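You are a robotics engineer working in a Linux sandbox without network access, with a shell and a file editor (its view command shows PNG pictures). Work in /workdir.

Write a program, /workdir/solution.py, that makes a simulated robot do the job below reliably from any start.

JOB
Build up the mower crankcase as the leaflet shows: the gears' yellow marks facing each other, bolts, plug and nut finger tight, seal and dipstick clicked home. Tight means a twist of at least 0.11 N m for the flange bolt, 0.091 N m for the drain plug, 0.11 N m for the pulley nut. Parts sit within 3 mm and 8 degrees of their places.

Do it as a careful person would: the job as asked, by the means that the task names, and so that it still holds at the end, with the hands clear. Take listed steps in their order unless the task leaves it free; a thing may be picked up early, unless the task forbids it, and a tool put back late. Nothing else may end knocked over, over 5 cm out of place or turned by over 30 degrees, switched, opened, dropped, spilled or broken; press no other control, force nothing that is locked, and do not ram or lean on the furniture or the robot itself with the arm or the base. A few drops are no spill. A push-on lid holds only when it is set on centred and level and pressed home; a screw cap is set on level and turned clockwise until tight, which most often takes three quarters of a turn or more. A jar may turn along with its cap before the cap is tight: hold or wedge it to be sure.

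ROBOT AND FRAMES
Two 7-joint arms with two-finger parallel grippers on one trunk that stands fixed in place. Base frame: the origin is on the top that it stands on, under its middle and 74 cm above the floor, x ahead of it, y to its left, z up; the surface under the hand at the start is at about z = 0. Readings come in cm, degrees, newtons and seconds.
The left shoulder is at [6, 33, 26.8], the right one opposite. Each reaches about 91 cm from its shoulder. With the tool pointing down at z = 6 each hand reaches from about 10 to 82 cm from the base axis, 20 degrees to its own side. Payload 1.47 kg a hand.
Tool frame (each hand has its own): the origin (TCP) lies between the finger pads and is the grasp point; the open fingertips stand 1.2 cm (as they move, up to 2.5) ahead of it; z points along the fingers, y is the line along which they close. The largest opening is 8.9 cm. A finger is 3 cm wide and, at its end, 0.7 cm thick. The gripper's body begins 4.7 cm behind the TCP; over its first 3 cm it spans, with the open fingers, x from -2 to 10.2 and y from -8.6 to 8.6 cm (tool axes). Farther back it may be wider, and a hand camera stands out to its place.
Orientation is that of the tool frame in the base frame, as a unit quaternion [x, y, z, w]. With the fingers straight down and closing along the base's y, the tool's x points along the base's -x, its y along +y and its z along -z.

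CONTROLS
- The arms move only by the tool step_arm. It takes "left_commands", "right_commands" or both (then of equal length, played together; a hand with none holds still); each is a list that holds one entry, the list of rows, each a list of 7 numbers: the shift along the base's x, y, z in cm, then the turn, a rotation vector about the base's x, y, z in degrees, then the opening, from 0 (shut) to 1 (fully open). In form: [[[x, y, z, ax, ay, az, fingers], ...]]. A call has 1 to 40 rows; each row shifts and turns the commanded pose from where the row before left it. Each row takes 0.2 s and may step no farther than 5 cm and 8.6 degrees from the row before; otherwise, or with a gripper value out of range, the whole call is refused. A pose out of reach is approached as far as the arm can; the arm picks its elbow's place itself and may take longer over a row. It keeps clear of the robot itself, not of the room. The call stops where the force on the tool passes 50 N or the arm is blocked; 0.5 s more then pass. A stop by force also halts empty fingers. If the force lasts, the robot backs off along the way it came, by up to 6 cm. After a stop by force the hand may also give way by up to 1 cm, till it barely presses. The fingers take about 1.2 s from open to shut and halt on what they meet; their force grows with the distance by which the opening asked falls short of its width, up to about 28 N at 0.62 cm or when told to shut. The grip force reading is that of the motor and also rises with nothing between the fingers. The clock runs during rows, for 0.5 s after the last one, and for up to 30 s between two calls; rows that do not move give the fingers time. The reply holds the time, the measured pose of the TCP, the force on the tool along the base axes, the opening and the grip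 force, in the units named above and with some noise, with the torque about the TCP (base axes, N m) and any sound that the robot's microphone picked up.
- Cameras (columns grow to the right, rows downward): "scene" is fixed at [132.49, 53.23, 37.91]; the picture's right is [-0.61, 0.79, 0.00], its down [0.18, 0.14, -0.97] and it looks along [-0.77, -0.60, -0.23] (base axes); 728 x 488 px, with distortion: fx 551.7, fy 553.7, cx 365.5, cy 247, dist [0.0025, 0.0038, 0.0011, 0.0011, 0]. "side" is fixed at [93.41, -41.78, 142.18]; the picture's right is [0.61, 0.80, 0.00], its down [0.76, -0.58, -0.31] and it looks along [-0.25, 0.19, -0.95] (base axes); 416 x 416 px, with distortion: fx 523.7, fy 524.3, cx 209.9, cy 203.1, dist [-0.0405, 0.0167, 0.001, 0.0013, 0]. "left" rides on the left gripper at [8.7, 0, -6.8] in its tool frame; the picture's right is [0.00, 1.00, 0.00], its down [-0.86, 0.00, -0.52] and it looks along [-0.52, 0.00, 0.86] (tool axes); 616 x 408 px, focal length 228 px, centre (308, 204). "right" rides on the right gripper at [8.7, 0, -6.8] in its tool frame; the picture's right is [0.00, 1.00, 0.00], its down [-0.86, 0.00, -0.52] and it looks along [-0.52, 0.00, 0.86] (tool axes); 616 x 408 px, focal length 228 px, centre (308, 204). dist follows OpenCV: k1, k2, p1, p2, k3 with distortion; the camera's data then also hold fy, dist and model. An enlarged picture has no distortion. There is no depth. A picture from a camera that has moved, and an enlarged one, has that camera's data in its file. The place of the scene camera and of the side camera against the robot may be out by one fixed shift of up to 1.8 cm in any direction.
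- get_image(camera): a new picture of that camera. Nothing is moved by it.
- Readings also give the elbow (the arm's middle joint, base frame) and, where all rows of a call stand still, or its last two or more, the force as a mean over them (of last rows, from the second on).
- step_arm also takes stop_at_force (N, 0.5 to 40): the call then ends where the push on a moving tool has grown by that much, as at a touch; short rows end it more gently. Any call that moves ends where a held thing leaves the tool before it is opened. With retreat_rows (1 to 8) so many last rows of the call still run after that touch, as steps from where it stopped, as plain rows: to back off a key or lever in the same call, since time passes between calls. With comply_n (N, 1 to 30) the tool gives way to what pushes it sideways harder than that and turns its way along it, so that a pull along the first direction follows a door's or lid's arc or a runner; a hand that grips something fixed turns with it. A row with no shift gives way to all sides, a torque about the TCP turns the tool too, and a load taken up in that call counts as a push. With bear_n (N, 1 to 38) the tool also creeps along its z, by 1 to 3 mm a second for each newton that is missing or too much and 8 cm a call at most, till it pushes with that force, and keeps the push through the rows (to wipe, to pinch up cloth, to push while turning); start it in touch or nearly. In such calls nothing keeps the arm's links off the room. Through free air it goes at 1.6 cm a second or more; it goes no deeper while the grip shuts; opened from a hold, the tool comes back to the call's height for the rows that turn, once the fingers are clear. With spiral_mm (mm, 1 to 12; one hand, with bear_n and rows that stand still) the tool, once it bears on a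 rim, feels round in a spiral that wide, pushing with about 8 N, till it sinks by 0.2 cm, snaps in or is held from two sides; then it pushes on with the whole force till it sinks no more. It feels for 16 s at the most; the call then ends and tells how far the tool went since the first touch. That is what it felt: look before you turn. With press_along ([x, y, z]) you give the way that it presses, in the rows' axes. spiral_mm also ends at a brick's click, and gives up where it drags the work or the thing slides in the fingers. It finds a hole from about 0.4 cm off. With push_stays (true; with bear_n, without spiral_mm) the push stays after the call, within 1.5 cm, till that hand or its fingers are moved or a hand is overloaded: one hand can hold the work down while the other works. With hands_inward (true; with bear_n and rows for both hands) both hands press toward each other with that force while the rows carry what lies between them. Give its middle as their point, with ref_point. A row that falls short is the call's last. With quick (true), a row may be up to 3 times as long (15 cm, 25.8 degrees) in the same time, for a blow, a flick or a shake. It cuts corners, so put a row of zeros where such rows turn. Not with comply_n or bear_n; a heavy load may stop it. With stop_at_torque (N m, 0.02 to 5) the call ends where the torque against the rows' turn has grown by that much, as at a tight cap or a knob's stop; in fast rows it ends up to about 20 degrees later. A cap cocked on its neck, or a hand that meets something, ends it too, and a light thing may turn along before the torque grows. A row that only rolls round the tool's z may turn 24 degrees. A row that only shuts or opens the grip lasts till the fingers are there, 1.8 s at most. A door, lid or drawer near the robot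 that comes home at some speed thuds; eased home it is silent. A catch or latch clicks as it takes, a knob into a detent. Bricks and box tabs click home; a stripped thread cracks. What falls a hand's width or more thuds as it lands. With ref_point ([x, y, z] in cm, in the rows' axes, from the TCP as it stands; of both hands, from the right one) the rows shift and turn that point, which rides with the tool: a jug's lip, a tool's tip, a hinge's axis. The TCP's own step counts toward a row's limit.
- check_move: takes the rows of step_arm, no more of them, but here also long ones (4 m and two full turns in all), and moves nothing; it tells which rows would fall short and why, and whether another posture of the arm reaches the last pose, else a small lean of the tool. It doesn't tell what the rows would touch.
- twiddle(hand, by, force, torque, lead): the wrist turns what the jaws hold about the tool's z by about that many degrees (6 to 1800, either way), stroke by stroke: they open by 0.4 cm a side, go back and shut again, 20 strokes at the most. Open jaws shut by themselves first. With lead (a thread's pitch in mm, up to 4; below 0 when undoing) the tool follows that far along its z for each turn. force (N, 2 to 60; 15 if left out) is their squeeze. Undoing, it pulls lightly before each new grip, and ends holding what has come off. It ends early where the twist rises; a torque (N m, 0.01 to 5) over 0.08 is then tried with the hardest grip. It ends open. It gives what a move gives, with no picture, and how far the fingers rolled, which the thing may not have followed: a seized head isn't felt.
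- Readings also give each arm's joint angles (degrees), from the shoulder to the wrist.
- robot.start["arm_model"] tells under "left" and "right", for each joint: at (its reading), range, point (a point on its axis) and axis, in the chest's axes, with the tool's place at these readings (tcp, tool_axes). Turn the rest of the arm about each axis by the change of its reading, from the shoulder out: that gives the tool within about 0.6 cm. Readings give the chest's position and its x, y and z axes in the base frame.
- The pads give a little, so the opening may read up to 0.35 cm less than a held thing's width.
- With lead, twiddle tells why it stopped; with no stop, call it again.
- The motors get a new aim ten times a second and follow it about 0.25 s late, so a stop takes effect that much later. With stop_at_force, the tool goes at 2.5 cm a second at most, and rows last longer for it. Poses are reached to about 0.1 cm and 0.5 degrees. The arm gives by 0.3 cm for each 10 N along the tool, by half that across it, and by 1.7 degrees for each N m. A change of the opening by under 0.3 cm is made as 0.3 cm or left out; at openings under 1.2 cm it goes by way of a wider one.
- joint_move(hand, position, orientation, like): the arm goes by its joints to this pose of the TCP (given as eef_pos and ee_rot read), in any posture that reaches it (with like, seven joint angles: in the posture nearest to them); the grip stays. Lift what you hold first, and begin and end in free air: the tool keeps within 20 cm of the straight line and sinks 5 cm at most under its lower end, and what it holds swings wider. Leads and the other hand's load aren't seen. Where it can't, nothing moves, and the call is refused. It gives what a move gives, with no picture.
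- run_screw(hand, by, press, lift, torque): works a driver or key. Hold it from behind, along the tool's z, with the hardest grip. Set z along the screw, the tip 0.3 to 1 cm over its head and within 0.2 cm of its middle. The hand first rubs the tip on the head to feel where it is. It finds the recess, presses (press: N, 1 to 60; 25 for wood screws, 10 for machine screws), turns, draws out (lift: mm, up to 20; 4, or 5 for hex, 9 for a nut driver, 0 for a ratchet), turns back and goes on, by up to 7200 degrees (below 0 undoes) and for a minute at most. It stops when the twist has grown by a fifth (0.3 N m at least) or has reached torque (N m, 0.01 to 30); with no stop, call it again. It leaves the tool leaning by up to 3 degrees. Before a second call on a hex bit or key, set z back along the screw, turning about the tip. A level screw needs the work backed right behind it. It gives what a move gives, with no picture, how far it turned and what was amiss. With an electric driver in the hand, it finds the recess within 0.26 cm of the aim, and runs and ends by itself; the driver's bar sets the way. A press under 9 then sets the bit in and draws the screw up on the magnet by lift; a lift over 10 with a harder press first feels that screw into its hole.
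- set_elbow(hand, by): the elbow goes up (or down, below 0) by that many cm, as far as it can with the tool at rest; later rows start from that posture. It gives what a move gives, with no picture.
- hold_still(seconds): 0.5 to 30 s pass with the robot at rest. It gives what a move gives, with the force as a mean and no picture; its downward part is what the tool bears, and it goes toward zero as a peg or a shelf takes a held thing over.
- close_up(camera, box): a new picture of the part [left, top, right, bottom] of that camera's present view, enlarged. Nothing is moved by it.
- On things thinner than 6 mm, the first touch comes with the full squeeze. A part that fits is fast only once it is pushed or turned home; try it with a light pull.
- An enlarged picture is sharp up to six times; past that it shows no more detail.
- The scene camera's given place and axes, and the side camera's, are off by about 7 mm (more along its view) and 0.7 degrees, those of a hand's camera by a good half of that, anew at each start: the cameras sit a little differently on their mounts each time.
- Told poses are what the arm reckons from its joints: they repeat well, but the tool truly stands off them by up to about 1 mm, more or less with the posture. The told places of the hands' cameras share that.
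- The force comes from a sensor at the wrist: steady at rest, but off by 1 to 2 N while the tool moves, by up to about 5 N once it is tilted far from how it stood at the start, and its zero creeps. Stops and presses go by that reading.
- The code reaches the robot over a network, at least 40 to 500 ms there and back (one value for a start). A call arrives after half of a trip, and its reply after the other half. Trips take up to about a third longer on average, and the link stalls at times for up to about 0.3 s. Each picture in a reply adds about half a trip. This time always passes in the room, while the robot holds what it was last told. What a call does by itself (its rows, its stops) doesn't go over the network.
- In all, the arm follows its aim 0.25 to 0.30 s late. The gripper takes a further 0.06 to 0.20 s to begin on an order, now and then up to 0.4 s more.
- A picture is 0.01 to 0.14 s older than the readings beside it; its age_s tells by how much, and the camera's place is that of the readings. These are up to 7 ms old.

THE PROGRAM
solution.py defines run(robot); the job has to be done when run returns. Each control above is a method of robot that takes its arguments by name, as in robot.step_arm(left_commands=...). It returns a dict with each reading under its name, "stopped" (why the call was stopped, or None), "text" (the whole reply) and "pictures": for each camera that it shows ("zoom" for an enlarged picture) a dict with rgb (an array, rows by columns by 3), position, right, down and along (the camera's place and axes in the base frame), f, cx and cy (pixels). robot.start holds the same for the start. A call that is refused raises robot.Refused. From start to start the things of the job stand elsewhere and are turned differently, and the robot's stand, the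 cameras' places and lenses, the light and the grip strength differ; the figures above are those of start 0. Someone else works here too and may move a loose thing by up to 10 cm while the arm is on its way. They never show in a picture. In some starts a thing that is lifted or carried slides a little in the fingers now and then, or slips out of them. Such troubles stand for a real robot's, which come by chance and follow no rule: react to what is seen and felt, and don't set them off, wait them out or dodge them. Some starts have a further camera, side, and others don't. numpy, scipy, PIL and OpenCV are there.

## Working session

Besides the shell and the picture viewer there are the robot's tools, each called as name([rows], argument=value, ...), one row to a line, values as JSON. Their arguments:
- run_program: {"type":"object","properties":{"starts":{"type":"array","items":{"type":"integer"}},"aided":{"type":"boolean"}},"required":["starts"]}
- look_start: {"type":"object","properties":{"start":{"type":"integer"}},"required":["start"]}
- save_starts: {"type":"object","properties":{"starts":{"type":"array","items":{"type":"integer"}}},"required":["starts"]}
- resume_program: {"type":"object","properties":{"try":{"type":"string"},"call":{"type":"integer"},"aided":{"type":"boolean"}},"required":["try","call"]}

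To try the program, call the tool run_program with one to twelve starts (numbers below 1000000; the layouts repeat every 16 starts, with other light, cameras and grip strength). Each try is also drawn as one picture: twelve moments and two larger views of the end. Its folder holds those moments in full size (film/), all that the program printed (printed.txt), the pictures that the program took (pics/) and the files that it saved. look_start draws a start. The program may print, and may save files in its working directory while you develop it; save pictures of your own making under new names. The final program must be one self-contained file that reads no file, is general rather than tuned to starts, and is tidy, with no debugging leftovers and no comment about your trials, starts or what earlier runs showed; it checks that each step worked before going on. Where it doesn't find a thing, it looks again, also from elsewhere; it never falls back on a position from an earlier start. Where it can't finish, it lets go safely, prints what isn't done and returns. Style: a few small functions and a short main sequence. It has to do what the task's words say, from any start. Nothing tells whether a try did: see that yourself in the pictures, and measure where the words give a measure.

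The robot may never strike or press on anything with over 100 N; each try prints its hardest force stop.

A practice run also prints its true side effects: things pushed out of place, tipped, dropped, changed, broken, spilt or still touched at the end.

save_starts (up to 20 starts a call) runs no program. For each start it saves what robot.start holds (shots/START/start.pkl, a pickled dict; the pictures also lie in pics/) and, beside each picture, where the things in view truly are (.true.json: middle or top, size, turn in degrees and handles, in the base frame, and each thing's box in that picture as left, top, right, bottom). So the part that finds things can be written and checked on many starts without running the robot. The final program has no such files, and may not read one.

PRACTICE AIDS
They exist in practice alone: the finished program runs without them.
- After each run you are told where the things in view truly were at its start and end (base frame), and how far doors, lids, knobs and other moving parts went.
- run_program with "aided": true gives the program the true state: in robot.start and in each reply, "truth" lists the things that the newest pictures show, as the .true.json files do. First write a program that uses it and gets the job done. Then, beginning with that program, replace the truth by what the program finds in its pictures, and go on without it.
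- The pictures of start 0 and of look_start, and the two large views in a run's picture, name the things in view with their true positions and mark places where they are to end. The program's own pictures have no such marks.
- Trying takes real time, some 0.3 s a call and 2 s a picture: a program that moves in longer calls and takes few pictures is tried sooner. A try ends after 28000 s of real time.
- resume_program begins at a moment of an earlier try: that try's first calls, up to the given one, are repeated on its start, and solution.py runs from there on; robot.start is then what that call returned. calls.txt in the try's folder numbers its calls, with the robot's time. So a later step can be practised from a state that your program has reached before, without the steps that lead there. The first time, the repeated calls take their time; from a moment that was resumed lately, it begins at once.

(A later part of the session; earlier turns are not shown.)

run_program(starts=[0,3,38,39], aided=true)

```text
start 0: the program ran to its end; ended at 3039 s after 1488 calls; force stops 2, the hardest at 53 N; side effects: none; picture: runs/025_start0/film.png
truly, at the start (base frame, cm): crank gear middle [64.8, -40.5, 1.9], turned -107.0 degrees; camshaft middle [55.0, -35.6, 4.0], turned 12.0 degrees; governor gear middle [61.9, -23.5, 1.7], turned 67.0 degrees; governor spool middle [46.5, -50.9, 1.9], turned 157.0 degrees; thrust washer middle [54.5, -26.5, 2.0], turned 90.0 degrees; crank bearing middle [63.8, -49.0, 1.6], turned 28.0 degrees; dowel pin middle [60.6, -17.8, 2.2], turned -38.0 degrees; dowel pin middle [66.4, -29.0, 1.2], turned -76.0 degrees; case gasket middle [41.5, -37.5, 2.1], turned 90.0 degrees; sump cover middle [42.9, 28.9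, 2.6], turned -85.0 degrees; drive pulley middle [42.5, 10.8, 2.0], turned -102.0 degrees; pulley washer middle [54.5, 23.0, 2.1], turned 90.0 degrees; flange bolt middle [66.0, -7.2, 1.3], turned 35.0 degrees; flange bolt middle [63.5, -0.2, 1.7], turned 92.0 degrees; flange bolt middle [50.4, 4.9, 1.7], turned 30.0 degrees; flange bolt middle [58.5, 8.6, 1.7], turned -57.0 degrees
truly, at the end (base frame, cm): crank gear middle [49.6, -11.9, 8.5], turned 86.0 degrees; camshaft middle [32.3, 7.9, 3.3], turned -126.0 degrees; governor gear middle [49.5, -15.3, 10.4], turned 164.0 degrees; governor spool middle [45.9, -15.9, 6.9], turned -91.0 degrees; thrust washer middle [46.9, -15.9, 6.1], turned -113.0 degrees; crank bearing middle [49.6, -11.9, 10.5], turned -148.0 degrees; dowel pin middle [40.3, -23.6, 1.5], turned -14.0 degrees; dowel pin middle [43.6, -14.0, 9.9], turned -56.0 degrees; case gasket middle [41.5, -37.5, 2.1], turned 90.0 degrees; sump cover middle [43.0, 28.9, 2.6], turned -85.0 degrees; drive pulley middle [42.5, 10.8, 2.0], turned -102.0 degrees; pulley washer middle [54.5, 23.0, 2.1], turned 90.0 degrees; flange bolt middle [66.1, -7.2, 1.3], turned 23.0 degrees; flange bolt middle [63.5, -0.2, 1.7], turned 92.0 degrees; flange bolt middle [50.5, 5.0, 1.7], turned 30.0 degrees; flange bolt middle [58.5, 8.7, 1.7], turned -57.0 degrees
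bad [1, 4] last 6

start 3: the program ran to its end; ended at 3203 s after 1562 calls; force stops 0; side effects: none; picture: runs/025_start3/film.png
truly, at the start (base frame, cm): crank gear middle [64.3, -28.3, 1.9], turned -18.0 degrees; camshaft middle [59.0, -20.0, 4.2], turned 90.0 degrees; governor gear middle [63.5, -10.6, 1.7], turned -121.0 degrees; governor spool middle [60.7, -35.7, 1.9], turned -154.0 degrees; thrust washer middle [54.5, -11.5, 2.0], turned 90.0 degrees; crank bearing middle [54.0, -28.5, 1.6], turned 90.0 degrees; dowel pin middle [66.2, -5.5, 1.2], turned 22.0 degrees; dowel pin middle [66.8, 15.1, 0.5], turned 77.0 degrees; case gasket middle [41.5, -22.5, 2.1], turned 90.0 degrees; sump cover middle [41.5, 32.3, 2.6], turned 90.0 degrees; drive pulley middle [60.0, 45.1, 2.0], turned 168.0 degrees; pulley washer middle [54.5, 38.0, 2.1], turned 90.0 degrees; flange bolt middle [34.9, 14.8, 1.7], turned 123.0 degrees; flange bolt middle [61.1, 10.3, 1.7], turned -25.0 degrees; flange bolt middle [57.3, 20.1, 1.7], turned 10.0 degrees; flange bolt middle [62.3, 23.5, 3.1], turned 90.0 degrees
truly, at the end (base frame, cm): crank gear middle [49.5, 3.1, 8.5], turned 90.0 degrees; camshaft middle [49.7, 8.1, 8.6], turned 92.0 degrees; governor gear middle [57.5, 31.2, 1.7], turned -31.0 degrees; governor spool middle [49.6, -0.5, 9.8], turned 141.0 degrees; thrust washer middle [59.4, -9.7, 1.1], turned -126.0 degrees; crank bearing middle [51.9, -8.3, 1.6], turned 141.0 degrees; dowel pin middle [66.2, -5.5, 1.2], turned 22.0 degrees; dowel pin middle [43.5, 1.0, 9.8], turned 55.0 degrees; case gasket middle [41.5, -22.5, 2.1], turned 90.0 degrees; sump cover middle [41.5, 32.3, 2.6], turned 90.0 degrees; drive pulley middle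 [60.0, 45.1, 2.0], turned 168.0 degrees; pulley washer middle [54.5, 38.0, 2.1], turned 90.0 degrees; flange bolt middle [34.9, 14.8, 1.7], turned 123.0 degrees; flange bolt middle [61.1, 10.3, 1.7], turned -25.0 degrees; flange bolt middle [57.3, 20.1, 1.7], turned 10.0 degrees; flange bolt middle [62.3, 23.5, 3.1], turned 90.0 degrees
bad [1, 2, 4, 5] last 6

start 38: the program ran to its end; ended at 2718 s after 1517 calls; force stops 0; side effects: none; picture: runs/025_start38/film.png
truly, at the start (base frame, cm): crank gear middle [62.0, -24.5, 1.9], turned 90.0 degrees; camshaft middle [59.0, -15.0, 4.2], turned 90.0 degrees; governor gear middle [64.4, -4.2, 1.7], turned 8.0 degrees; governor spool middle [51.1, -14.2, 1.9], turned 149.0 degrees; thrust washer middle [54.5, -6.5, 2.0], turned 90.0 degrees; crank bearing middle [54.0, -23.5, 1.6], turned 90.0 degrees; dowel pin middle [66.3, -24.2, 1.2], turned -5.0 degrees; dowel pin middle [66.5, -9.3, 1.2], turned -100.0 degrees; case gasket middle [41.5, -17.5, 2.1], turned 90.0 degrees; sump cover middle [36.7, 46.5, 2.5], turned -79.0 degrees; drive pulley middle [59.0, 31.7, 2.0], turned 30.0 degrees; pulley washer middle [54.5, 43.0, 2.1], turned 90.0 degrees; flange bolt middle [49.1, 26.6, 1.7], turned -63.0 degrees; flange bolt middle [60.3, 19.3, 1.7], turned -137.0 degrees; flange bolt middle [64.4, 15.1, 1.7], turned -107.0 degrees; flange bolt middle [67.4, 25.7, 0.9], turned -3.0 degrees
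truly, at the end (base frame, cm): crank gear middle [62.0, -24.5, 1.9], turned 90.0 degrees; camshaft middle [59.0, -15.0, 4.2], turned 90.0 degrees; governor gear middle [64.4, -4.2, 1.7], turned 8.0 degrees; governor spool middle [51.1, -14.2, 1.9], turned 149.0 degrees; thrust washer middle [54.5, -6.5, 2.0], turned 90.0 degrees; crank bearing middle [54.0, -23.5, 1.6], turned 90.0 degrees; dowel pin middle [55.6, 14.0, 9.9], turned 37.0 degrees; dowel pin middle [43.5, 6.0, 9.7], turned -80.0 degrees; case gasket middle [49.5, 10.0, 9.6], turned 90.0 degrees; sump cover middle [49.5, 10.0, 11.2], turned 90.0 degrees; drive pulley middle [49.5, 8.2, 14.5], turned 91.0 degrees; pulley washer middle [49.5, 8.1, 15.6], turned 93.0 degrees; flange bolt middle [49.1, 26.6, 1.7], turned -63.0 degrees; flange bolt middle [60.3, 19.3, 1.7], turned -137.0 degrees; flange bolt middle [64.4, 15.1, 1.7], turned -107.0 degrees; flange bolt middle [67.9, 24.9, 0.7], turned -62.0 degrees
bad [16, 19] last 19

start 39: the program ran to its end; ended at 3055 s after 1399 calls; force stops 1, the hardest at 50 N; side effects: none; picture: runs/025_start39/film.png
truly, at the start (base frame, cm): crank gear middle [63.1, -29.7, 1.9], turned -166.0 degrees; camshaft middle [59.0, -15.0, 4.2], turned 90.0 degrees; governor gear middle [61.1, -4.5, 1.7], turned 15.0 degrees; governor spool middle [52.5, -13.8, 1.9], turned -15.0 degrees; thrust washer middle [54.5, -6.5, 2.0], turned 90.0 degrees; crank bearing middle [63.3, -23.0, 1.6], turned -21.0 degrees; dowel pin middle [66.1, 28.5, 1.2], turned -82.0 degrees; dowel pin middle [65.2, 0.2, 2.2], turned -138.0 degrees; case gasket middle [41.5, -17.5, 2.1], turned 90.0 degrees; sump cover middle [35.6, 42.3, 2.6], turned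 6.0 degrees; drive pulley middle [55.3, 35.0, 2.0], turned 90.0 degrees; pulley washer middle [54.5, 43.0, 2.1], turned 90.0 degrees; flange bolt middle [62.9, 15.7, 1.7], turned -45.0 degrees; flange bolt middle [63.8, 6.6, 2.1], turned -2.0 degrees; flange bolt middle [51.7, 26.2, 1.7], turned 131.0 degrees; flange bolt middle [62.3, 28.5, 3.1], turned 90.0 degrees
truly, at the end (base frame, cm): crank gear middle [63.1, -29.7, 1.9], turned -166.0 degrees; camshaft middle [59.0, -15.0, 4.2], turned 90.0 degrees; governor gear middle [61.1, -4.5, 1.7], turned 15.0 degrees; governor spool middle [52.5, -13.8, 1.9], turned -15.0 degrees; thrust washer middle [54.5, -6.5, 2.0], turned 90.0 degrees; crank bearing middle [63.3, -23.0, 1.6], turned -21.0 degrees; dowel pin middle [43.5, 6.0, 9.8], turned -90.0 degrees; dowel pin middle [55.6, 14.0, 9.9], turned -121.0 degrees; case gasket middle [49.6, 10.0, 9.6], turned 89.0 degrees; sump cover middle [49.6, 10.0, 11.2], turned 89.0 degrees; drive pulley middle [31.9, 10.2, 1.6], turned 127.0 degrees; pulley washer middle [49.6, 8.1, 15.6], turned 163.0 degrees; flange bolt middle [62.9, 15.7, 1.7], turned -45.0 degrees; flange bolt middle [63.9, 6.6, 2.1], turned -1.0 degrees; flange bolt middle [51.6, 26.7, 1.7], turned 125.0 degrees; flange bolt middle [62.3, 28.5, 3.1], turned 90.0 degrees
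bad [16, 17, 19] last 19
```

```bash
cd /workdir && cat dev/log.py && for s in 0 3 38 39; do echo "=== $s"; grep -E "^(STEP|GAVE|FAIL| DROP| FALLEN| EXAMINE| SHOVE | LAY| inspect| pick)" runs/025_start$s/out.txt | cut -c1-170 | wc -l; done
```

```text
import sys,re
# usage: log.py RUN [step ...] [-v]  condensed log
args=[a for a in sys.argv[1:] if not a.startswith('-')]; v='-v' in sys.argv
L=open(f'/workdir/runs/{args[0]}/out.txt').read().split('\n'); step=prev=None
for l in L:
    if l.startswith('STEP'): step=l.split()[1]
    if args[1:] and step not in args[1:]: continue
    if step is None and not l.startswith(('FAIL','Trace')): continue
    if l.startswith(('  view','    ','  File','During','Traceback')) and not (l.startswith('     off') and '-o' in sys.argv) or not l: continue
    if l.startswith('  #') and ('travel' in l or 'inspect' in l) and 'stopped' not in l and '-t' not in sys.argv: continue
    l=re.sub(r'stops so far: \d+, the hardest at \d+ N','',l).replace('(the readings are from after the stop); the commanded pose is now the measured one','')
    if not v and l.startswith('  #') and not re.search('stop|click|sound|thud|crack|spiral|bear|twiddle',l.replace("'stop_at_force'",'')): continue
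    if l.startswith('  fit') and '-f' not in sys.argv: continue
    if l.startswith('  fit') and l.split(' s=')[0]==prev and '-ff' not in sys.argv: continue
    prev=l.split(' s=')[0]
    l=l.replace('np.float64','').replace('array','').replace("the force on the tool changed by as much as was asked; the commanded pose now lies on the row's line, as far along as the tool got",'TOUCH').replace("'press_along': [0, 0, -1]",'').replace(' hand)',')').replace('stopped in row','row')
    l=re.sub(r'\s+',' ',l).replace('[ ','[').replace(' ]',']').replace('step_arm','').replace("{'stop_at_force': 6}",'')
    l=re.sub(r'(\w+)(<\w+)(<\w+)*',r'\1\2',l)
    print(l[:int(next((a[2:] for a in sys.argv if a.startswith('-w')),260))])
=== 0
113
=== 3
164
=== 38
128
=== 39
115
```

```bash
cd /workdir && grep -E "^(STEP|GAVE|FAIL| DROP| FALLEN| EXAMINE| SHOVE | LAY| inspect| pick| PRESS | SURVEY)" runs/025_start0/out.txt | cut -c1-200 | sed 's/  */ /g'
```

```text
 SURVEY cover[-6,39] gasket[-8,-27] pulley[-7,21] governor[-3,-41] thrust w[5,-17] seal[9,38] pulley w[5,33] governor[12,-14] camshaft[6,-26] drain pl[15,34] crank ge[15,-30] dipstick[-9,14] bearing[1
STEP 0 crank gear call 58 t 89.0
 inspect crank gear [ 64.88 -40.4 0.54 2.11 -154.65 163.12] -> ('crank gear', array([ 64.8 , -40.5 , 1.02, 0. , 89.98, 163.33]), np.float64(0.63))
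 pick crank gear right tool [ 64.8 -40.5 4.59 180. -90.02 -31.67] in part [ 0. 0. 3.57 180. -15. 165. ] width 2.90 opening 4.30 cost 0.00 j [-7. 36. 0. 98. -0. 46. 24.]
 DROP crank gear [ 6.05 -13.1 19.8 7.46 -67.46 0.02]
FAIL the crank gear was dropped; trying again 
 FALLEN crank gear None
 SURVEY cover[-6,39] gasket[-8,-27] pulley[-7,21] seal[8,38] governor[-3,-41] drain pl[15,34] pulley w[5,33] governor[12,-14] camshaft[6,-26] dipstick[-9,13] bearing[14,-39] crank ge[6,-13] bolt?[11,-
 inspect crank gear [ 55.54 -23.1 2.32 175.78 -102.89 -178.24] -> None
 SURVEY cover[-6,39] gasket[-8,-27] governor[-3,-41] seal[9,38] pulley w[5,33] governor[12,-13] pulley[-7,21] camshaft[6,-26] drain pl[15,34] dipstick[-9,13] bearing[14,-39] crank ge[6,-13] bolt?[11,-
 FALLEN crank gear None
 inspect crank gear [ 56.26 -23.05 1.23 29.09 175.87 0.08] -> ('crank gear', array([ 55.53, -23.08, 0.98, 0. , 85.93, 0.66]), np.float64(0.41))
 pick crank gear right tool [ 55.53 -23.08 4.55 180. -94.07 -74.34] in part [ 0. 0. 3.57 180. 105. -75. ] width 2.90 opening 4.30 cost 0.00 j [ 11. 22. 0. 120. -0. 37. 86.]
FAIL the fingers met something on the way to the crank gear; trying again 
 FALLEN crank gear None
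 SURVEY cover[-6,39] gasket[-8,-27] pulley[-7,21] governor[-3,-41] seal[8,38] pulley w[5,33] governor[12,-14] camshaft[6,-26] drain pl[15,34] dipstick[-9,14] bearing[14,-39] crank ge[6,-13] bolt?[11,-
 inspect crank gear [ 55.24 -23.33 1.18 22.39 42.82 0.04] -> ('crank gear', array([ 55.58, -23.06, 1.02, 0. , -165.5 , 0.93]), np.float64(0.43))
 pick crank gear right tool [ 55.58 -23.06 4.69 180. 14.5 -44.07] in part [ 0. 0. 3.67 180. 135. -45. ] width 2.90 opening 4.30 cost 0.30 j [ 11. 22. 0. 120. -0. 37. 55.]
FAIL the crank gear slipped out of the fingers; trying again 
FAIL the right arm stopped: stopped in row 1 (right hand): the force on the tool passed its limit at 50 N (the readings are from after the stop); the commanded pose is now the measured one; trying aga
 EXAMINE crank gear (array([ 0.04, -0.07, -0.1 , 0.64, -68.74, -3.83]), 0.68, 'misfit', 0.38, True)
STEP 1 camshaft call 247 t 506.5
 inspect camshaft [ 54.98 -35.55 0.93 0.23 -70.02 -77.85] -> ('camshaft', array([ 54.97, -35.57, 1. , 0. , -104.06, -77.93]), np.float64(0.8))
 pick camshaft right tool [ 54.97 -35.57 7.7 180. 75.95 -17.93] in part [ 0. 0. 6.7 180. -120. 60. ] width 1.40 opening 2.80 cost 0.00 j [ -3. 16. 0. 123. -0. 40. 15.]
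 DROP camshaft [-9.53 1.85 9.65 4.77 9.77 -0.06]
FAIL the camshaft was dropped; trying again 
 FALLEN camshaft None
 SURVEY cover[-6,39] gasket[-8,-28] pulley[-7,21] seal[8,38] governor[-3,-41] governor[12,-14] drain pl[15,34] pulley w[5,33] dipstick[-9,14] bearing[14,-39] bolt?[11,-8] bolt?[14,39] bolt?[17,-19] bo
 SURVEY cover[-6,39] gasket[-8,-27] governor[-3,-41] seal[8,38] pulley w[5,33] governor[12,-13] pulley[-7,21] drain pl[15,34] dipstick[-9,13] bearing[14,-39] bolt?[11,-8] bolt?[17,-19] bolt?[13,39] bo
 FALLEN camshaft None
 SURVEY cover[-6,39] gasket[-8,-28] pulley[-7,21] governor[-3,-41] seal[8,38] pulley w[5,33] governor[12,-14] drain pl[15,34] dipstick[-9,14] bearing[14,-39] bolt?[11,-8] bolt?[17,-19] bolt?[14,39] bo
 FALLEN camshaft None
 SURVEY cover[-7,39] gasket[-8,-27] pulley[-7,21] seal[8,38] governor[-3,-41] pulley w[5,33] governor[12,-14] drain pl[15,34] dipstick[-9,14] bearing[14,-39] bolt?[11,-8] bolt?[13,39] bolt?[17,3] bolt
 FALLEN camshaft None
FAIL the camshaft is nowhere to be seen; trying again 
 FALLEN camshaft None
 SURVEY cover[-6,39] gasket[-8,-28] governor[-3,-41] seal[9,38] pulley w[5,33] governor[12,-13] pulley[-7,21] drain pl[15,34] dipstick[-9,14] bearing[14,-39] bolt?[11,-8] bolt?[17,-19] bolt?[14,39] bo
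 SURVEY cover[-6,39] gasket[-8,-28] pulley[-7,21] governor[-3,-41] seal[8,38] pulley w[5,33] governor[12,-13] drain pl[15,34] dipstick[-9,14] bearing[14,-39] bolt?[11,-8] bolt?[13,39] bolt?[17,-19] bo
 FALLEN camshaft None
 SURVEY cover[-6,39] gasket[-8,-28] pulley[-7,21] seal[8,38] governor[-3,-41] governor[12,-14] pulley w[5,33] drain pl[15,34] dipstick[-9,14] bearing[14,-39] bolt?[11,-8] bolt?[14,39] bolt?[17,-19] bo
 FALLEN camshaft None
GAVE UP Timeout()
STEP 2 governor gear call 505 t 1066.3
 inspect governor gear [ 61.9 -23.6 0.84 5.89 138.68 0.11] -> ('governor gear', array([ 61.89, -23.49, 0.98, 0. , -157.78, 22.2 ]), np.float64(0.75))
 pick governor gear right tool [ 61.89 -23.49 3.62 180. 22.22 67.2 ] in part [ 0. 0. 2.65 180. -135. 45. ] width 3.90 opening 5.30 cost 0.00 j [ 10. 33. 0. 105. -0. 42. 
 DROP governor gear [ 5.5 -13.54 12.58 7.07 117.37 -134.96]
FAIL the governor gear was dropped; trying again 
 FALLEN governor gear None
 SURVEY cover[-6,39] gasket[-8,-28] pulley[-7,21] governor[-3,-41] seal[9,38] governor[10,-13] pulley w[5,33] drain pl[15,34] dipstick[-9,14] bearing[14,-39] bolt?[11,-8] bolt?[17,-19] bolt?[14,39] bo
 inspect governor gear [ 59.45 -22.88 2.55 172.38 -83.19 116.98] -> ('governor gear', array([ 59.48, -22.9 , 2.38, 180. , -9.37, -175.77]), np.float64(0.76))
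 SHOVE governor gear [ 59.48 -22.9 2.38 180. -9.37 -175.77] tool [ 55.77 -23.36 3.64 180. 75. -105. ] by [ 5.17 -1.38]
 inspect governor gear [ 63.01 -23.82 2.38 180. -9.37 -175.77] -> ('governor gear', array([ 63.18, -22.5 , 2.41, 180. , -101.71, -171. ]), np.float64(0.75))
 SHOVE governor gear [ 63.18 -22.5 2.41 180. -101.71 -171. ] tool [ 65.91 -19.77 3.66 180. -135. 45. ] by [-1.66 -1.66]
 inspect governor gear [ 62.08 -23.61 2.41 180. -101.71 -171. ] -> ('governor gear', array([ 61.81, -23.82, 2.42, 180. , 39.74, -171.14]), np.float64(0.76))
 pick governor gear right tool [ 61.93 -23.96 3.87 156. 129.74 -50.26] in part [ -0.09 -0.15 -1.46 24. 59.12 -120.88] width 3.94 opening 5.34 cost 3.37 j [ 2. 43. 0. 87. 21. 67. 42.]
 LAY DOWN governor gear
 inspect governor gear [ 54.45 -42.66 2.97 90.02 89.63 -0.38] -> ('governor gear', array([ 54.7 , -42.75, 3.06, 90.92, 89.69, -12.4 ]), np.float64(0.68))
 pick governor gear right tool [ 52.42 -42.26 5.9 168. 179.69 -0.31] in part [ -3.01 2.06 0.43 89.1 16.3 -73.7 ] width 0.92 opening 2.32 cost 2.40 j [-10. 23. 0. 115. -3. 54. -8.]
 LAY DOWN governor gear
FAIL the governor gear lies badly; trying again 
 FALLEN governor gear None
 SURVEY cover[-7,39] gasket[-8,-27] pulley[-7,21] seal[9,38] governor[6,-33] governor[-3,-41] drain pl[15,34] pulley w[5,33] dipstick[-9,14] bearing[14,-39] bolt?[11,-8] bolt?[14,39] bolt?[17,-19] bol
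 inspect governor gear [ 55.03 -42.61 2.2 172.88 -123.27 62.45] -> ('governor gear', array([ 55.01, -42.66, 0.98, 0. , 168.41, 17.4 ]), np.float64(0.76))
 pick governor gear right tool [ 55.01 -42.66 3.62 180. -11.59 -5.1 ] in part [ 0. 0. 2.65 180. 157.5 -22.5 ] width 3.90 opening 5.30 cost 0.00 j [-11. 23. 0. 122. -0. 35. -6.]
 EXAMINE governor gear (array([ 0.03, -0.11, 0. , 0.56, 63.7 , 0.18]), 0.81, 'misfit', 0.35, True)
STEP 3 governor spool call 693 t 1464.5
 inspect governor spool [ 46.54 -50.87 1.05 2.13 -145.59 0.06] -> ('governor spool', array([ 46.52, -50.88, 1.04, 0. , -18.11, -0.18]), np.float64(0.77))
 pick governor spool right tool [ 46.52 -50.88 4.04 180. 161.89 -30.18] in part [ 0. 0. 2.99 180. 150. -30. ] width 1.24 opening 2.64 cost 0.00 j [-24. 14. 0. 135. -0. 31. 6.]
 DROP governor spool [ -0.38 -9.2 13.46 4.86 -79.85 -29.82]
FAIL the governor spool was dropped; trying again 
 FALLEN governor spool None
 SURVEY cover[-7,39] gasket[-8,-28] seal[8,38] pulley w[5,33] pulley[-7,21] drain pl[15,34] governor[0,-14] dipstick[-9,14] bearing[14,-39] bolt?[11,-8] bolt?[17,-19] bolt?[13,39] bolt?[9,19] bolt?[17
 inspect governor spool [ 48.97 -24.78 1.96 99.02 88.78 -104.79] -> ('governor spool', array([ 49. , -24.75, 1.89, 99.98, 88.89, -89. ]), np.float64(0.72))
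 pick governor spool right tool [ 48.99 -25.25 3.91 170.02 -91.11 -91.11] in part [-1.9 -0.01 -0.85 90. 0.37 0.37] width 1.80 opening 3.20 cost 0.47 j [ 13. 15. 0. 133. -17. 36. 118.]
 EXAMINE governor spool (array([ 0.03, -0.16, 0.01, 0.29, -92.74, -0.1 ]), 0.78, 'misfit', 0.56, True)
STEP 4 thrust washer call 805 t 1658.4
 SURVEY cover[-6,39] gasket[-8,-27] pulley[-7,21] seal[9,38] pulley w[5,33] drain pl[15,34] dipstick[-9,14] bearing[14,-39] thrust w[-5,-23] bolt?[11,-8] bolt?[14,39] bolt?[17,-19] bolt?[-19,19] bolt?
 FALLEN thrust washer None
 inspect thrust washer [ 44.36 -32.93 2.91 74.05 89.85 89.89] -> None
 SURVEY cover[-6,39] gasket[-8,-27] pulley[-7,21] seal[8,38] pulley w[5,33] drain pl[15,34] thrust w[-5,-23] dipstick[-9,14] bearing[14,-39] bolt?[11,-8] bolt?[14,39] bolt?[-22,27] bolt?[17,-19] bolt?
 FALLEN thrust washer None
 inspect thrust washer [ 44.27 -32.56 2.92 103.73 -89.26 90.39] -> None
 SURVEY cover[-6,39] gasket[-8,-27] seal[8,38] pulley w[5,33] pulley[-7,21] drain pl[15,34] dipstick[-9,14] bearing[14,-39] thrust w[-5,-23] bolt?[11,-8] bolt?[13,39] bolt?[17,-19] bolt?[9,19] bolt?[1
 FALLEN thrust washer None
FAIL the thrust washer is nowhere to be seen; trying again 
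 inspect thrust washer [ 44.45 -32.95 2.84 98.87 -90.41 90.1 ] -> None
 SURVEY cover[-6,39] gasket[-8,-27] pulley[-7,21] seal[8,38] pulley w[5,33] drain pl[15,34] dipstick[-9,14] thrust w[-10,-23] bearing[14,-39] bolt?[11,-8] bolt?[17,-19] bolt?[14,39] bolt?[9,19] bolt?[
 FALLEN thrust washer None
 inspect thrust washer [ 39.29 -32.79 2.66 73.49 90.18 89.88] -> None
 SURVEY cover[-6,39] gasket[-8,-27] pulley[-7,21] seal[8,38] drain pl[15,34] pulley w[5,33] thrust w[-5,-23] dipstick[-9,14] bearing[14,-39] bolt?[11,-8] bolt?[14,39] bolt?[17,-19] bolt?[17,3] bolt?[9
 FALLEN thrust washer None
 inspect thrust washer [ 44.29 -32.56 2.91 103.67 -89.18 90.45] -> None
 SURVEY cover[-6,39] gasket[-8,-27] seal[9,38] pulley w[5,33] pulley[-7,21] drain pl[15,34] dipstick[-9,14] thrust w[-10,-23] bearing[14,-39] bolt?[11,-8] bolt?[17,-19] bolt?[14,39] bolt?[9,19] bolt?[
 FALLEN thrust washer None
FAIL the thrust washer is nowhere to be seen; trying again 
 FALLEN thrust washer None
 SURVEY cover[-6,39] gasket[-8,-28] pulley[-7,21] seal[9,38] pulley w[5,33] drain pl[15,34] dipstick[-9,14] bearing[14,-39] thrust w[-5,-23] bolt?[11,-8] bolt?[17,-19] bolt?[14,39] bolt?[9,19] bolt?[-
 inspect thrust washer [ 44.41 -32.78 2.68 71.77 90.9 89.74] -> None
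 SURVEY cover[-6,39] gasket[-8,-27] pulley[-7,21] seal[9,38] pulley w[5,33] drain pl[15,34] dipstick[-9,13] thrust w[-5,-23] bearing[14,-39] bolt?[11,-8] bolt?[14,39] bolt?[17,-19] bolt?[17,3] bolt?[1
GAVE UP Timeout()
STEP 5 bearing call 1097 t 2280.3
 inspect bearing [ 63.85 -48.97 0.84 1.73 -138.85 -0.07] -> ('bearing', array([ 63.8 , -48.98, 0.98, 0. , -16.82, 0.13]), np.float64(0.48))
 pick bearing right tool [ 63.8 -48.98 3.97 180. 163.18 -29.87] in part [ 0. 0. 2.99 180. 150. -30. ] width 4.00 opening 5.40 cost 0.00 j [-15. 38. 0. 96. -0. 46. 14.]
 DROP bearing [ 1.87 -5.96 20.7 7.88 150.59 89.61]
FAIL the bearing was dropped; trying again 
 FALLEN bearing [ 2.56 -5.62 5.91]
 SURVEY bearing[3,-6] cover[-6,39] gasket[-8,-27] seal[8,38] pulley w[5,33] pulley[-7,21] drain pl[15,34] dipstick[-9,14] thrust w[-9,-23] bearing[14,10] bolt?[11,-8] bolt?[17,-19] bolt?[13,39] bolt?[
 inspect bearing [ 62.71 -0.66 3.05 91.42 55.19 -121.82] -> None
 inspect bearing [ 52.01 -15.6 5.91 0. 0. 0. ] -> ('bearing', array([ 52.45, -15.75, 7.84, 90.19, -174.71, -25.78]), 0.67)
FAIL the fingers have no room at the bearing; trying again 
 FALLEN bearing [ 2.55 -5.6 5.91]
 SURVEY bearing[2,-6] bearing[3,-6] cover[-7,39] gasket[-8,-27] pulley[-7,21] seal[8,38] pulley w[5,33] drain pl[15,34] dipstick[-9,14] thrust w[-7,-23] bearing[9,18] bolt?[11,-8] bolt?[17,-19] bolt?[
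 inspect bearing [ 57.92 8.39 2.92 94.7 -16.2 164.56] -> None
 inspect bearing [ 51.26 -15.86 7.83 89.81 5.29 -25.78] -> ('bearing', array([ 51.27, -15.92, 8. , 90.4 , 5.39, -150.55]), 0.67)
 pick bearing left tool [ 51.98 -16.94 12.07 168. -84.61 -84.61] in part [ -4.07 1.09 0.62 90.39 11.82 101.82] width 1.20 opening 1.70 cost 2.62 j [ 45. 40. 0. 80. 10. 51. -45.]
 LAY DOWN bearing
 inspect bearing [ 49.52 14.98 3.23 131.8 -92.16 107.76] -> ('bearing', array([49.43, 14.11, 1. , 0. , 82.68, 0.31]), np.float64(0.53))
 pick bearing left tool [ 49.43 14.11 3.98 180. -97.32 -29.69] in part [ 0. 0. 2.99 180. 150. -30. ] width 4.00 opening 5.40 cost 0.00 j [ 24. 19. 0. 128. -0. 34. -6.]
FAIL the bearing slipped out of the fingers; trying again 
 FALLEN bearing [-0.24 -5.74 10.81]
 SURVEY bearing[0,-6] cover[-6,39] gasket[-8,-27] pulley[-7,21] seal[8,38] pulley w[5,33] drain pl[15,34] thrust w[-8,-23] dipstick[-9,14] bearing[0,24] bolt?[11,-8] bolt?[13,39] bolt?[17,-19] bolt?[9
 inspect bearing [ 49.38 14.27 0.84 0.38 -170.12 -0.08] -> ('bearing', array([ 49.46, 14.12, 1.04, 0. , 105.58, 91.23]), np.float64(0.53))
 pick bearing right tool [ 49.46 14.12 4.03 180. -74.42 61.23] in part [ 0. 0. 2.99 180. 150. -30. ] width 4.00 opening 5.40 cost 0.00 j [ 47. 46. 0. 82. -0. 52. -14.]
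 EXAMINE bearing (array([ 0.01, -0.1 , 3.14, 2.54, 59.67, 0.01]), 0.72, 'misfit', 12.56, True)
 PRESS (40,)
 EXAMINE bearing (array([ 0.1 , -0.06, 0.37, 0.92, 109.59, 0.1 ]), 0.69, 'misfit', 1.49, True)
 PRESS (40,)
 EXAMINE bearing (array([ 0.09, -0.06, 0.31, 1.43, 120.13, 0.02]), 0.68, 'misfit', 1.26, True)
 PRESS (40, 55)
 EXAMINE bearing (array([ 0.07, -0.04, 0.25, 1.35, 88.41, 0.05]), 0.69, 'misfit', 0.99, True)
STEP 6 dowel call 1362 t 2803.1
 inspect bolt? [ 60.67 -18.35 0. 0. 0. 0. ] -> ('dowel', array([ 60.61, -17.76, 0.98, 0. , -152.99, 0.11]), np.float64(0.76))
 pick dowel right tool [ 60.61 -17.76 4.97 180. 27.01 15.11] in part [ 0. 0. 3.99 180. -165. 15. ] width 1.00 opening 2.40 cost 0.00 j [ 16. 32. 0. 105. -0. 44. 0.]
 DROP dowel [ -8.77 -11.88 12.59 2.22 -63.33 0.23]
FAIL the dowel was dropped; trying again 
 FALLEN dowel None
 SURVEY cover[-6,39] gasket[-8,-27] pulley w[5,33] seal[9,38] pulley[-7,21] drain pl[15,34] dipstick[-9,14] thrust w[-5,-23] bolt?[17,-19] bolt?[14,39] bolt?[9,19] bolt?[17,3] bolt?[-9,-14] bolt?[-16,
 inspect bolt? [ 66.33 -29.04 0. 0. 0. 0. ] -> ('dowel', array([ 66.39, -28.97, -0.02, 0. , 91.43, 0.01]), np.float64(0.69))
 pick dowel right tool [ 66.39 -28.97 3.96 180. -88.57 0.01] in part [ 0. 0. 3.99 180. 180. -0. ] width 1.00 opening 2.40 cost 0.00 j [ 4. 39. 0. 94. -0. 47. 4.]
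 EXAMINE dowel (array([ 0.04, -0.04, 0.25, 6.01, 21.07, -0.27]), 0.8, 'misfit', 0.97, True)
 EXAMINE dowel (array([ 0.02, -0.04, 0.19, 6.95, 5.22, -0.57]), 0.81, 'misfit', 0.87, True)
 PRESS (25,)
 EXAMINE dowel (array([ 0.02, -0.03, 0.21, 6.79, 6.41, -0.54]), 0.79, 'misfit', 0.85, True)
```

```bash
cd /workdir && grep -E "^(STEP|GAVE|FAIL| DROP| FALLEN| EXAMINE| SHOVE | LAY| inspect| pick| PRESS )" runs/025_start3/out.txt | sed 's/  */ /g; s/np.float64//; s/array//; s/; trying again//' | cut -c1-150
```

```text
STEP 0 crank gear call 59 t 90.2
 inspect crank gear [ 64.34 -28.29 0.65 0.64 97.99 -108.02] -> ('crank gear', ([ 64.3 , -28.28, 1.05, 0. , -173.02, -108.38]), (0.63))
 pick crank gear right tool [ 64.3 -28.28 4.62 180. 6.98 -3.38] in part [ 0. 0. 3.57 180. -75. 105. ] width 2.90 opening 4.30 cost 0.00 j [ 5. 35. 0. 
 DROP crank gear [ 5.13 -13.15 20.29 4.28 -35.4 0.28]
FAIL the crank gear was dropped 
 FALLEN crank gear None
 FALLEN crank gear None
 inspect crank gear [54.43 -8.09 0.38 5.37 20.14 -2.02] -> None
 FALLEN crank gear None
 inspect crank gear [54.5 -8.16 0.53 5.23 29.27 -2.04] -> ('crank gear', ([ 54.67, -8.05, 1.05, 0. , -81.65, -1.45]), (0.33))
 pick crank gear left tool [ 54.67 -8.05 4.62 180. 98.35 -76.45] in part [ 0. 0. 3.57 180. 105. -75. ] width 2.90 opening 4.30 cost 0.00 j [ 40. 44. 0
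FAIL the crank gear slipped out of the fingers 
 FALLEN crank gear None
 inspect crank gear [ 53.69 -8.2 0.6 7.02 73.91 -21.94] -> ('crank gear', ([ 53.88, -8.11, 1.12, 5.52, 135.16, -21.48]), (0.52))
 pick crank gear left tool [ 53.64 -7.87 4.67 174.48 -44.84 -96.7 ] in part [ 0. 0. 3.57 180. 105. -75. ] width 2.90 opening 4.30 cost 0.00 j [ 41. 39
 EXAMINE crank gear (([-0. , 0.04, -0.08, 0.74, 5.93, 0.3 ]), 0.64, 'misfit', 0.33, True)
STEP 1 camshaft call 272 t 550.0
 inspect camshaft [ 58.97 -19.94 1.19 0.16 -115.76 0.14] -> ('camshaft', ([ 58.98, -19.98, 1.32, 0. , 176.07, 0.02]), (0.79))
 pick camshaft right tool [ 58.98 -19.98 8.02 180. -3.93 45.02] in part [ 0. 0. 6.7 180. -135. 45. ] width 1.40 opening 2.80 cost 0.00 j [ 14. 25. 0. 
 DROP camshaft [ -0.57 3.06 14.22 15.72 164.11 0.64]
FAIL the camshaft was dropped 
 FALLEN camshaft [-0.54 3.95 5.98]
 EXAMINE camshaft None
 FALLEN camshaft [-0.57 3.93 5.98]
 inspect camshaft [48.9 8.93 5.98 0. 0. 0. ] -> ('camshaft', ([ 47.44, 7.37, 6.36, 39.77, 33.84, -11.5 ]), 0.67)
 pick camshaft left tool [ 48.71 8.22 12.1 180. 151.23 -56.16] in part [ -1.97 -1.53 5.39 140.23 37.88 -52.12] width 5.39 opening 6.79 cost 0.37 j [ 3
 LAY DOWN camshaft
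 inspect camshaft [ 47.52 7.31 6.34 39.76 34.45 -11.36] -> ('camshaft', ([ 47.49, 7.32, 6.3 , 39.68, 30.74, -10.23]), 0.63)
 pick camshaft left tool [ 48.59 8.44 12.03 180. 106.12 -59.26] in part [ -2.3 -1.05 5.38 140.32 33.76 -56.24] width 5.42 opening 6.82 cost 0.52 j [ 3
 LAY DOWN camshaft
 inspect camshaft [ 47.67 7.28 6.34 39.59 31.09 -10.14] -> ('camshaft', ([ 47.66, 7.28, 6.39, 39.93, 30.31, -10.97]), 0.63)
 pick camshaft left tool [ 48.77 8.39 12.1 180. 136.93 -59.69] in part [ -2.29 -1.06 5.36 140.07 33.94 -56.06] width 5.41 opening 6.81 cost 0.49 j [ 3
 LAY DOWN camshaft
 inspect camshaft [ 47.76 7.15 6.36 39.91 30.65 -10.95] -> ('camshaft', ([ 47.77, 7.16, 6.38, 39.8 , 30.23, -10.88]), 0.63)
 pick camshaft left tool [ 48.88 8.27 12.1 180. 122.35 -59.77] in part [ -2.29 -1.06 5.37 140.2 33.84 -56.16] width 5.41 opening 6.81 cost 0.52 j [ 30
 LAY DOWN camshaft
FAIL the camshaft lies badly 
 inspect camshaft [ 47.93 7.2 6.33 39.57 30.59 -10.96] -> ('camshaft', ([ 47.91, 7.21, 6.33, 39.53, 30.19, -10.97]), 0.62)
 pick camshaft left tool [ 49. 8.3 12.08 180. 132.06 -59.81] in part [ -2.3 -1.07 5.38 140.47 34. -56. ] width 5.40 opening 6.80 cost 0.56 j [ 30. 13.
 LAY DOWN camshaft
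 inspect camshaft [ 47.99 7.24 6.33 39.55 29.78 -11.4 ] -> ('camshaft', ([ 47.96, 7.25, 6.31, 39.58, 29.71, -11.58]), 0.62)
 pick camshaft left tool [ 49.07 8.34 12.05 180. 99.49 -60.29] in part [ -2.29 -1.07 5.38 140.42 34.1 -55.9 ] width 5.41 opening 6.81 cost 0.49 j [ 30
 LAY DOWN camshaft
 inspect camshaft [ 47.96 7.25 6.34 39.67 29.81 -11.48] -> ('camshaft', ([ 47.93, 7.29, 6.3 , 39.66, 29.35, -11.52]), 0.63)
 pick camshaft left tool [ 49.06 8.38 12.04 180. 143.06 -60.65] in part [ -2.3 -1.05 5.38 140.34 33.68 -56.32] width 5.42 opening 6.82 cost 0.52 j [ 3
 LAY DOWN camshaft
 inspect camshaft [ 48.02 7.27 6.33 39.45 30. -11.36] -> ('camshaft', ([ 48.01, 7.29, 6.36, 39.7 , 29.61, -11.62]), 0.63)
 pick camshaft left tool [ 49.13 8.38 12.09 180. 148.17 -60.39] in part [ -2.29 -1.06 5.37 140.3 33.99 -56.01] width 5.41 opening 6.81 cost 0.49 j [ 3
 LAY DOWN camshaft
FAIL the camshaft lies badly 
 inspect camshaft [ 48.07 7.27 6.33 39.59 29.77 -11.5 ] -> ('camshaft', ([ 48.05, 7.3 , 6.29, 39.63, 29.35, -11.51]), 0.63)
 pick camshaft left tool [ 49.17 8.39 12.02 180. 130.29 -60.65] in part [ -2.3 -1.05 5.38 140.37 33.67 -56.33] width 5.42 opening 6.82 cost 0.52 j [ 3
 LAY DOWN camshaft
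 inspect camshaft [ 48.11 7.24 6.33 39.55 29.49 -11.92] -> ('camshaft', ([ 48.1 , 7.24, 6.34, 39.82, 28.93, -12.13]), 0.64)
 pick camshaft left tool [ 49.24 8.33 12.06 180. 71.45 -61.07] in part [ -2.29 -1.05 5.37 140.18 33.79 -56.21] width 5.41 opening 6.81 cost 0.52 j [ 3
GAVE UP Timeout()
STEP 2 governor gear call 532 t 1123.5
 inspect governor gear [ 63.51 -10.59 1.33 1.68 163. -8.01] -> ('governor gear', ([ 63.47, -10.58, 0.97, 0. , -55.86, 14.39]), (0.71))
 pick governor gear right tool [ 63.47 -10.58 3.62 180. 124.14 14.39] in part [ 0. 0. 2.65 180. 180. -0. ] width 3.90 opening 5.30 cost 0.00 j [21. 41
 DROP governor gear [ 0.04 -9.04 12.54 6.5 -98.13 -89.82]
FAIL the governor gear was dropped 
 FALLEN governor gear None
 inspect governor gear [ 49.59 -9.04 2.64 164.27 -5.16 -168.29] -> ('governor gear', ([ 49.76, -9.02, 2.44, 180. , 54.44, -169.19]), (0.73))
 SHOVE governor gear [ 49.76 -9.02 2.44 180. 54.44 -169.19] tool [ 52.92 -8.13 4.07 150. 91.16 -40.88] by [-1.31 -1.31]
 inspect governor gear [ 48.85 -9.98 2.44 180. 54.44 -169.19] -> ('governor gear', ([ 48.75, -9.42, 2.44, 180. , 47.13, -177.94]), (0.7))
 SHOVE governor gear [ 48.75 -9.42 2.44 180. 47.13 -177.94] tool [ 45.31 -8.34 3.97 165. 87.1 44.01] by [ 1.66 -1.66]
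 inspect governor gear [ 49.9 -10.55 2.44 180. 47.13 -177.94] -> ('governor gear', ([ 49.99, -10.19, 2.36, 180. , -174.26, 176.91]), (0.71))
 inspect thrust washer [ 55.14 -9.3 0.79 0.81 -121.7 -0.02] -> ('thrust washer', ([ 55.1 , -9.28, 1.02, 0. , -144.99, 0.32]), (0.79))
 SHOVE governor gear [ 49.99 -10.19 2.36 180. -174.26 176.91] tool [ 47.8 -7.86 3.78 150. 91.94 13.3 ] by [ 1.38 -5.17]
 inspect governor gear [ 50.43 -11.93 2.36 180. -174.26 176.91] -> ('governor gear', ([ 50.8 , -11.41, 2.44, 180. , -157.96, 177.32]), (0.71))
 inspect thrust washer [ 55.1 -9.28 1.02 0. -144.99 0.32] -> ('thrust washer', ([ 55.11, -9.27, 1.04, 0. , 145.41, 0.36]), (0.76))
 SHOVE governor gear [ 50.8 -11.41 2.44 180. -157.96 177.32] tool [ 49.94 -8.48 3.85 165. 94.61 14.65] by [ 1.38 -5.17]
FAIL the governor gear lies badly 
 FALLEN governor gear None
 inspect governor gear [ 51.9 -16.86 2.77 159.47 106.48 -75.03] -> ('governor gear', ([ 51.86, -16.64, 2.42, 180. , 56.2 , -164.61]), (0.71))
 pick governor gear right tool [ 52.02 -16.56 3.88 156. -153.8 26.2 ] in part [ -0.17 0.03 -1.46 24. -10.81 169.19] width 3.90 opening 5.30 cost 3.50 
 LAY DOWN governor gear
 inspect governor gear [ 51.62 31.5 3.16 120.91 59.71 -139.97] -> ('governor gear', ([ 52.76, 33.53, 2.4 , 180. , -120.7 , -174.41]), (0.73))
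 inspect pulley washer [ 54.47 38.04 1.3 0.86 -14.04 -0.01] -> ('pulley washer', ([ 54.49, 38.01, 1.86, 0. , -122.12, -0.19]), (0.75))
 SHOVE governor gear [ 52.76 33.53 2.4 180. -120.7 -174.41] tool [ 56.48 34.53 3.65 180. -165. 15. ] by [-1.3 -0.35]
 inspect governor gear [ 51.8 33.31 2.4 180. -120.7 -174.41] -> ('governor gear', ([ 51.71, 33.24, 2.43, 180. , 34.44, -173.92]), (0.73))
 pick governor gear left tool [ 51.88 33.26 3.88 156. -175.56 4.44] in part [ -0.17 -0. -1.46 24. 1.64 -178.36] width 3.94 opening 5.34 cost 3.41 j [ 
 LAY DOWN governor gear
 inspect governor gear [ 53.72 31.99 3.14 105.68 0.26 -174.47] -> ('governor gear', ([ 56.57, 32.2 , 2.43, 180. , -179.81, -155.72]), (0.66))
 pick governor gear left tool [ 56.75 32.2 3.89 156. -179.81 0.19] in part [ -0.16 -0.07 -1.46 24. 24.09 -155.91] width 3.90 opening 5.30 cost 3.41 j 
 LAY DOWN governor gear
FAIL the governor gear lies badly 
GAVE UP Timeout()
STEP 3 governor spool call 776 t 1684.8
 inspect governor spool [ 60.55 -35.53 2.43 177.45 -83.08 179.95] -> ('governor spool', ([ 60.69, -35.68, 1.02, 0. , 72.03, 0.31]), (0.74))
 pick governor spool right tool [ 60.69 -35.68 4.01 180. -107.97 0.31] in part [ 0. 0. 2.99 180. 180. -0. ] width 1.24 opening 2.64 cost 0.00 j [ -3. 
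 DROP governor spool [ 2.44 -14.47 14.13 11.03 -26.7 -60.34]
FAIL the governor spool was dropped 
 FALLEN governor spool None
 inspect governor spool [ 50.87 -8.95 2.03 178.84 12.6 179.87] -> ('governor spool', ([50.98, -9. , 0.99, 0. , 29.34, 0.15]), (0.74))
 inspect thrust washer [ 55.09 -9.29 0.72 0.48 -37.99 0.04] -> ('thrust washer', ([ 55.09, -9.3 , 0.97, 0. , -90.25, 0.06]), (0.83))
 pick governor spool left tool [ 50.98 -9. 3.98 180. -150.66 -74.85] in part [ 0. 0. 2.99 180. 105. -75. ] width 1.24 opening 2.64 cost 0.00 j [ 43. 4
 EXAMINE governor spool (([ 0.03, -0.03, -0.15, 0.29, 47.5 , 0.07]), 0.76, 'misfit', 0.6, True)
STEP 4 thrust washer call 876 t 1857.3
 inspect thrust washer [ 55.09 -9.3 0.97 0. -90.25 0.06] -> ('thrust washer', ([ 55.11, -9.3 , 0.99, 0. , 142.89, 0.04]), (0.76))
FAIL the fingers have no room at the thrust washer 
 inspect thrust washer [ 55.11 -9.3 0.99 0. 142.89 0.04] -> ('thrust washer', ([ 55.09, -9.28, 1.01, 0. , 145.12, -0. ]), (0.76))
FAIL the fingers have no room at the thrust washer 
 FALLEN thrust washer None
 inspect thrust washer [ 55.1 -9.3 0.79 1.05 -131.67 0.02] -> ('thrust washer', ([ 55.08, -9.27, 1. , 0. , 175.72, -0.11]), (0.75))
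FAIL the fingers have no room at the thrust washer 
 inspect thrust washer [ 55.08 -9.27 1. 0. 175.72 -0.11] -> ('thrust washer', ([ 55.1 , -9.28, 1.01, 0. , -154.86, -179.27]), (0.76))
FAIL the fingers have no room at the thrust washer 
 inspect thrust washer [ 55.1 -9.28 1.01 0. -154.86 -179.27] -> ('thrust washer', ([ 55.1 , -9.27, 1. , 0. , 144.94, -0.11]), (0.76))
FAIL the fingers have no room at the thrust washer 
 FALLEN thrust washer None
 inspect thrust washer [ 55.11 -9.3 0.84 0.36 124.02 0.05] -> ('thrust washer', ([ 55.1 , -9.27, 1.02, 0. , 163.92, -0.06]), (0.75))
FAIL the fingers have no room at the thrust washer 
 inspect thrust washer [ 55.1 -9.27 1.02 0. 163.92 -0.06] -> ('thrust washer', ([ 55.09, -9.28, 1. , 0. , 143.82, 0.03]), (0.76))
FAIL the fingers have no room at the thrust washer 
 inspect thrust washer [ 55.09 -9.28 1. 0. 143.82 0.03] -> ('thrust washer', ([ 55.1 , -9.26, 1.02, 0. , 147.3 , 0. ]), (0.76))
FAIL the fingers have no room at the thrust washer 
 FALLEN thrust washer None
 inspect thrust washer [55.09 -9.32 1.21 24.85 15.7 14.94] -> ('thrust washer', ([ 55.11, -9.27, 0.99, 0. , 137.29, 15.7 ]), (0.77))
FAIL the fingers have no room at the thrust washer 
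 inspect thrust washer [ 55.11 -9.27 0.99 0. 137.29 15.7 ] -> ('thrust washer', ([ 55.11, -9.27, 1.03, 0. , 145.72, 15.6 ]), (0.76))
FAIL the fingers have no room at the thrust washer 
 inspect thrust washer [ 55.11 -9.27 1.03 0. 145.72 15.6 ] -> ('thrust washer', ([ 55.09, -9.26, 0.99, 0. , 152.88, -0.05]), (0.76))
FAIL the fingers have no room at the thrust washer 
 FALLEN thrust washer None
 inspect thrust washer [ 55.1 -9.32 0.73 0.5 -136.06 0.01] -> ('thrust washer', ([ 55.12, -9.28, 1.01, 0. , 152.1 , 0.21]), (0.75))
FAIL the fingers have no room at the thrust washer 
 inspect thrust washer [ 55.12 -9.28 1.01 0. 152.1 0.21] -> ('thrust washer', ([ 55.12, -9.27, 1.06, 0. , 150.17, 0.25]), (0.76))
FAIL the fingers have no room at the thrust washer 
 inspect thrust washer [ 55.12 -9.27 1.06 0. 150.17 0.25] -> ('thrust washer', ([ 55.1 , -9.29, 1.02, 0. , 145.71, 0.3 ]), (0.76))
FAIL the fingers have no room at the thrust washer 
GAVE UP Failure('the thrust washer could not be built in')
STEP 5 bearing call 1109 t 2290.8
 inspect bearing [ 53.84 -28.55 1.15 7.65 1.28 -0.07] -> ('bearing', ([ 54.01, -28.47, 1.02, 0. , -40.37, 0.09]), (0.45))
 pick bearing right tool [ 54.01 -28.47 4.01 180. 139.63 15.09] in part [ 0. 0. 2.99 180. -165. 15. ] width 4.00 opening 5.40 cost 0.00 j [ 5. 20. 0. 
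 DROP bearing [ 2.13 -13.83 19.64 9.31 -172.05 60.19]
FAIL the bearing was dropped 
 FALLEN bearing None
 inspect bearing [ 43.07 11.47 2.97 95.75 179.78 -0.13] -> None
 FALLEN bearing None
 inspect bearing [ 35.51 15.02 2.79 92.26 175.58 -2.47] -> None
 FALLEN bearing None
 inspect bearing [ 35.45 15.12 2.96 93.11 177.09 -1.63] -> None
 FALLEN bearing None
FAIL the bearing is nowhere to be seen 
 FALLEN bearing None
 inspect bearing [60.3 10.26 2.92 88.07 8.42 10.69] -> None
 FALLEN bearing None
 inspect bearing [ 55.9 10.27 2.83 93.71 0.62 -179.8 ] -> None
GAVE UP Timeout()
STEP 6 dowel call 1374 t 2841.9
 inspect bolt? [48.59 47.1 0. 0. 0. 0. ] -> ('nut', ([ 48.02, 47.28, 0.06, 4.22, -76.47, 57.6 ]), (0.64))
 inspect bolt? [41.98 10.76 0. 0. 0. 0. ] -> None
 inspect bolt? [62.4 23.97 0. 0. 0. 0. ] -> ('bolt', ([ 62.33, 23.51, 1.27, 0. , -164.07, 0.52]), (0.61))
 inspect bolt? [66.53 15.16 0. 0. 0. 0. ] -> ('dowel', ([ 65.61, 15.44, 0.52, 89.73, -13.06, -16.82]), (0.59))
 pick dowel left tool [ 68.28 14.82 2.56 179.73 -13.06 -13.06] in part [-2.04 -0. 2.75 90. 0.02 63.44] width 1.00 opening 2.40 cost 0.56 j [16. 48. 0.
 DROP dowel [ -6.51 3.73 12.58 13.11 166.75 30.76]
FAIL the dowel was dropped 
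 FALLEN dowel None
 inspect bolt? [38.42 10.99 0. 0. 0. 0. ] -> ('dowel', ([ 37.19, 10.89, 1.52, 90.65, 5.9 , -173.93]), (0.54))
 pick dowel right tool [ 37.45 11.39 4.18 158.92 -146.78 -177.35] in part [ -2.66 -0.47 2.12 72. 10. -170. ] width 1.00 opening 1.50 cost 1.62 j [ 52.
 EXAMINE dowel (([ 0.01, -0.02, 0.18, 5.81, 155.76, 0.2 ]), 0.75, 'misfit', 0.73, True)
 EXAMINE dowel (([ 0.03, -0.02, 0.18, 5.87, 143.32, 0.02]), 0.76, 'misfit', 0.73, True)
 PRESS (25,)
 EXAMINE dowel (([ 0. , 0.02, 0.09, 0.56, -2.82, 0.11]), 0.76, 'misfit', 0.37, True)
```

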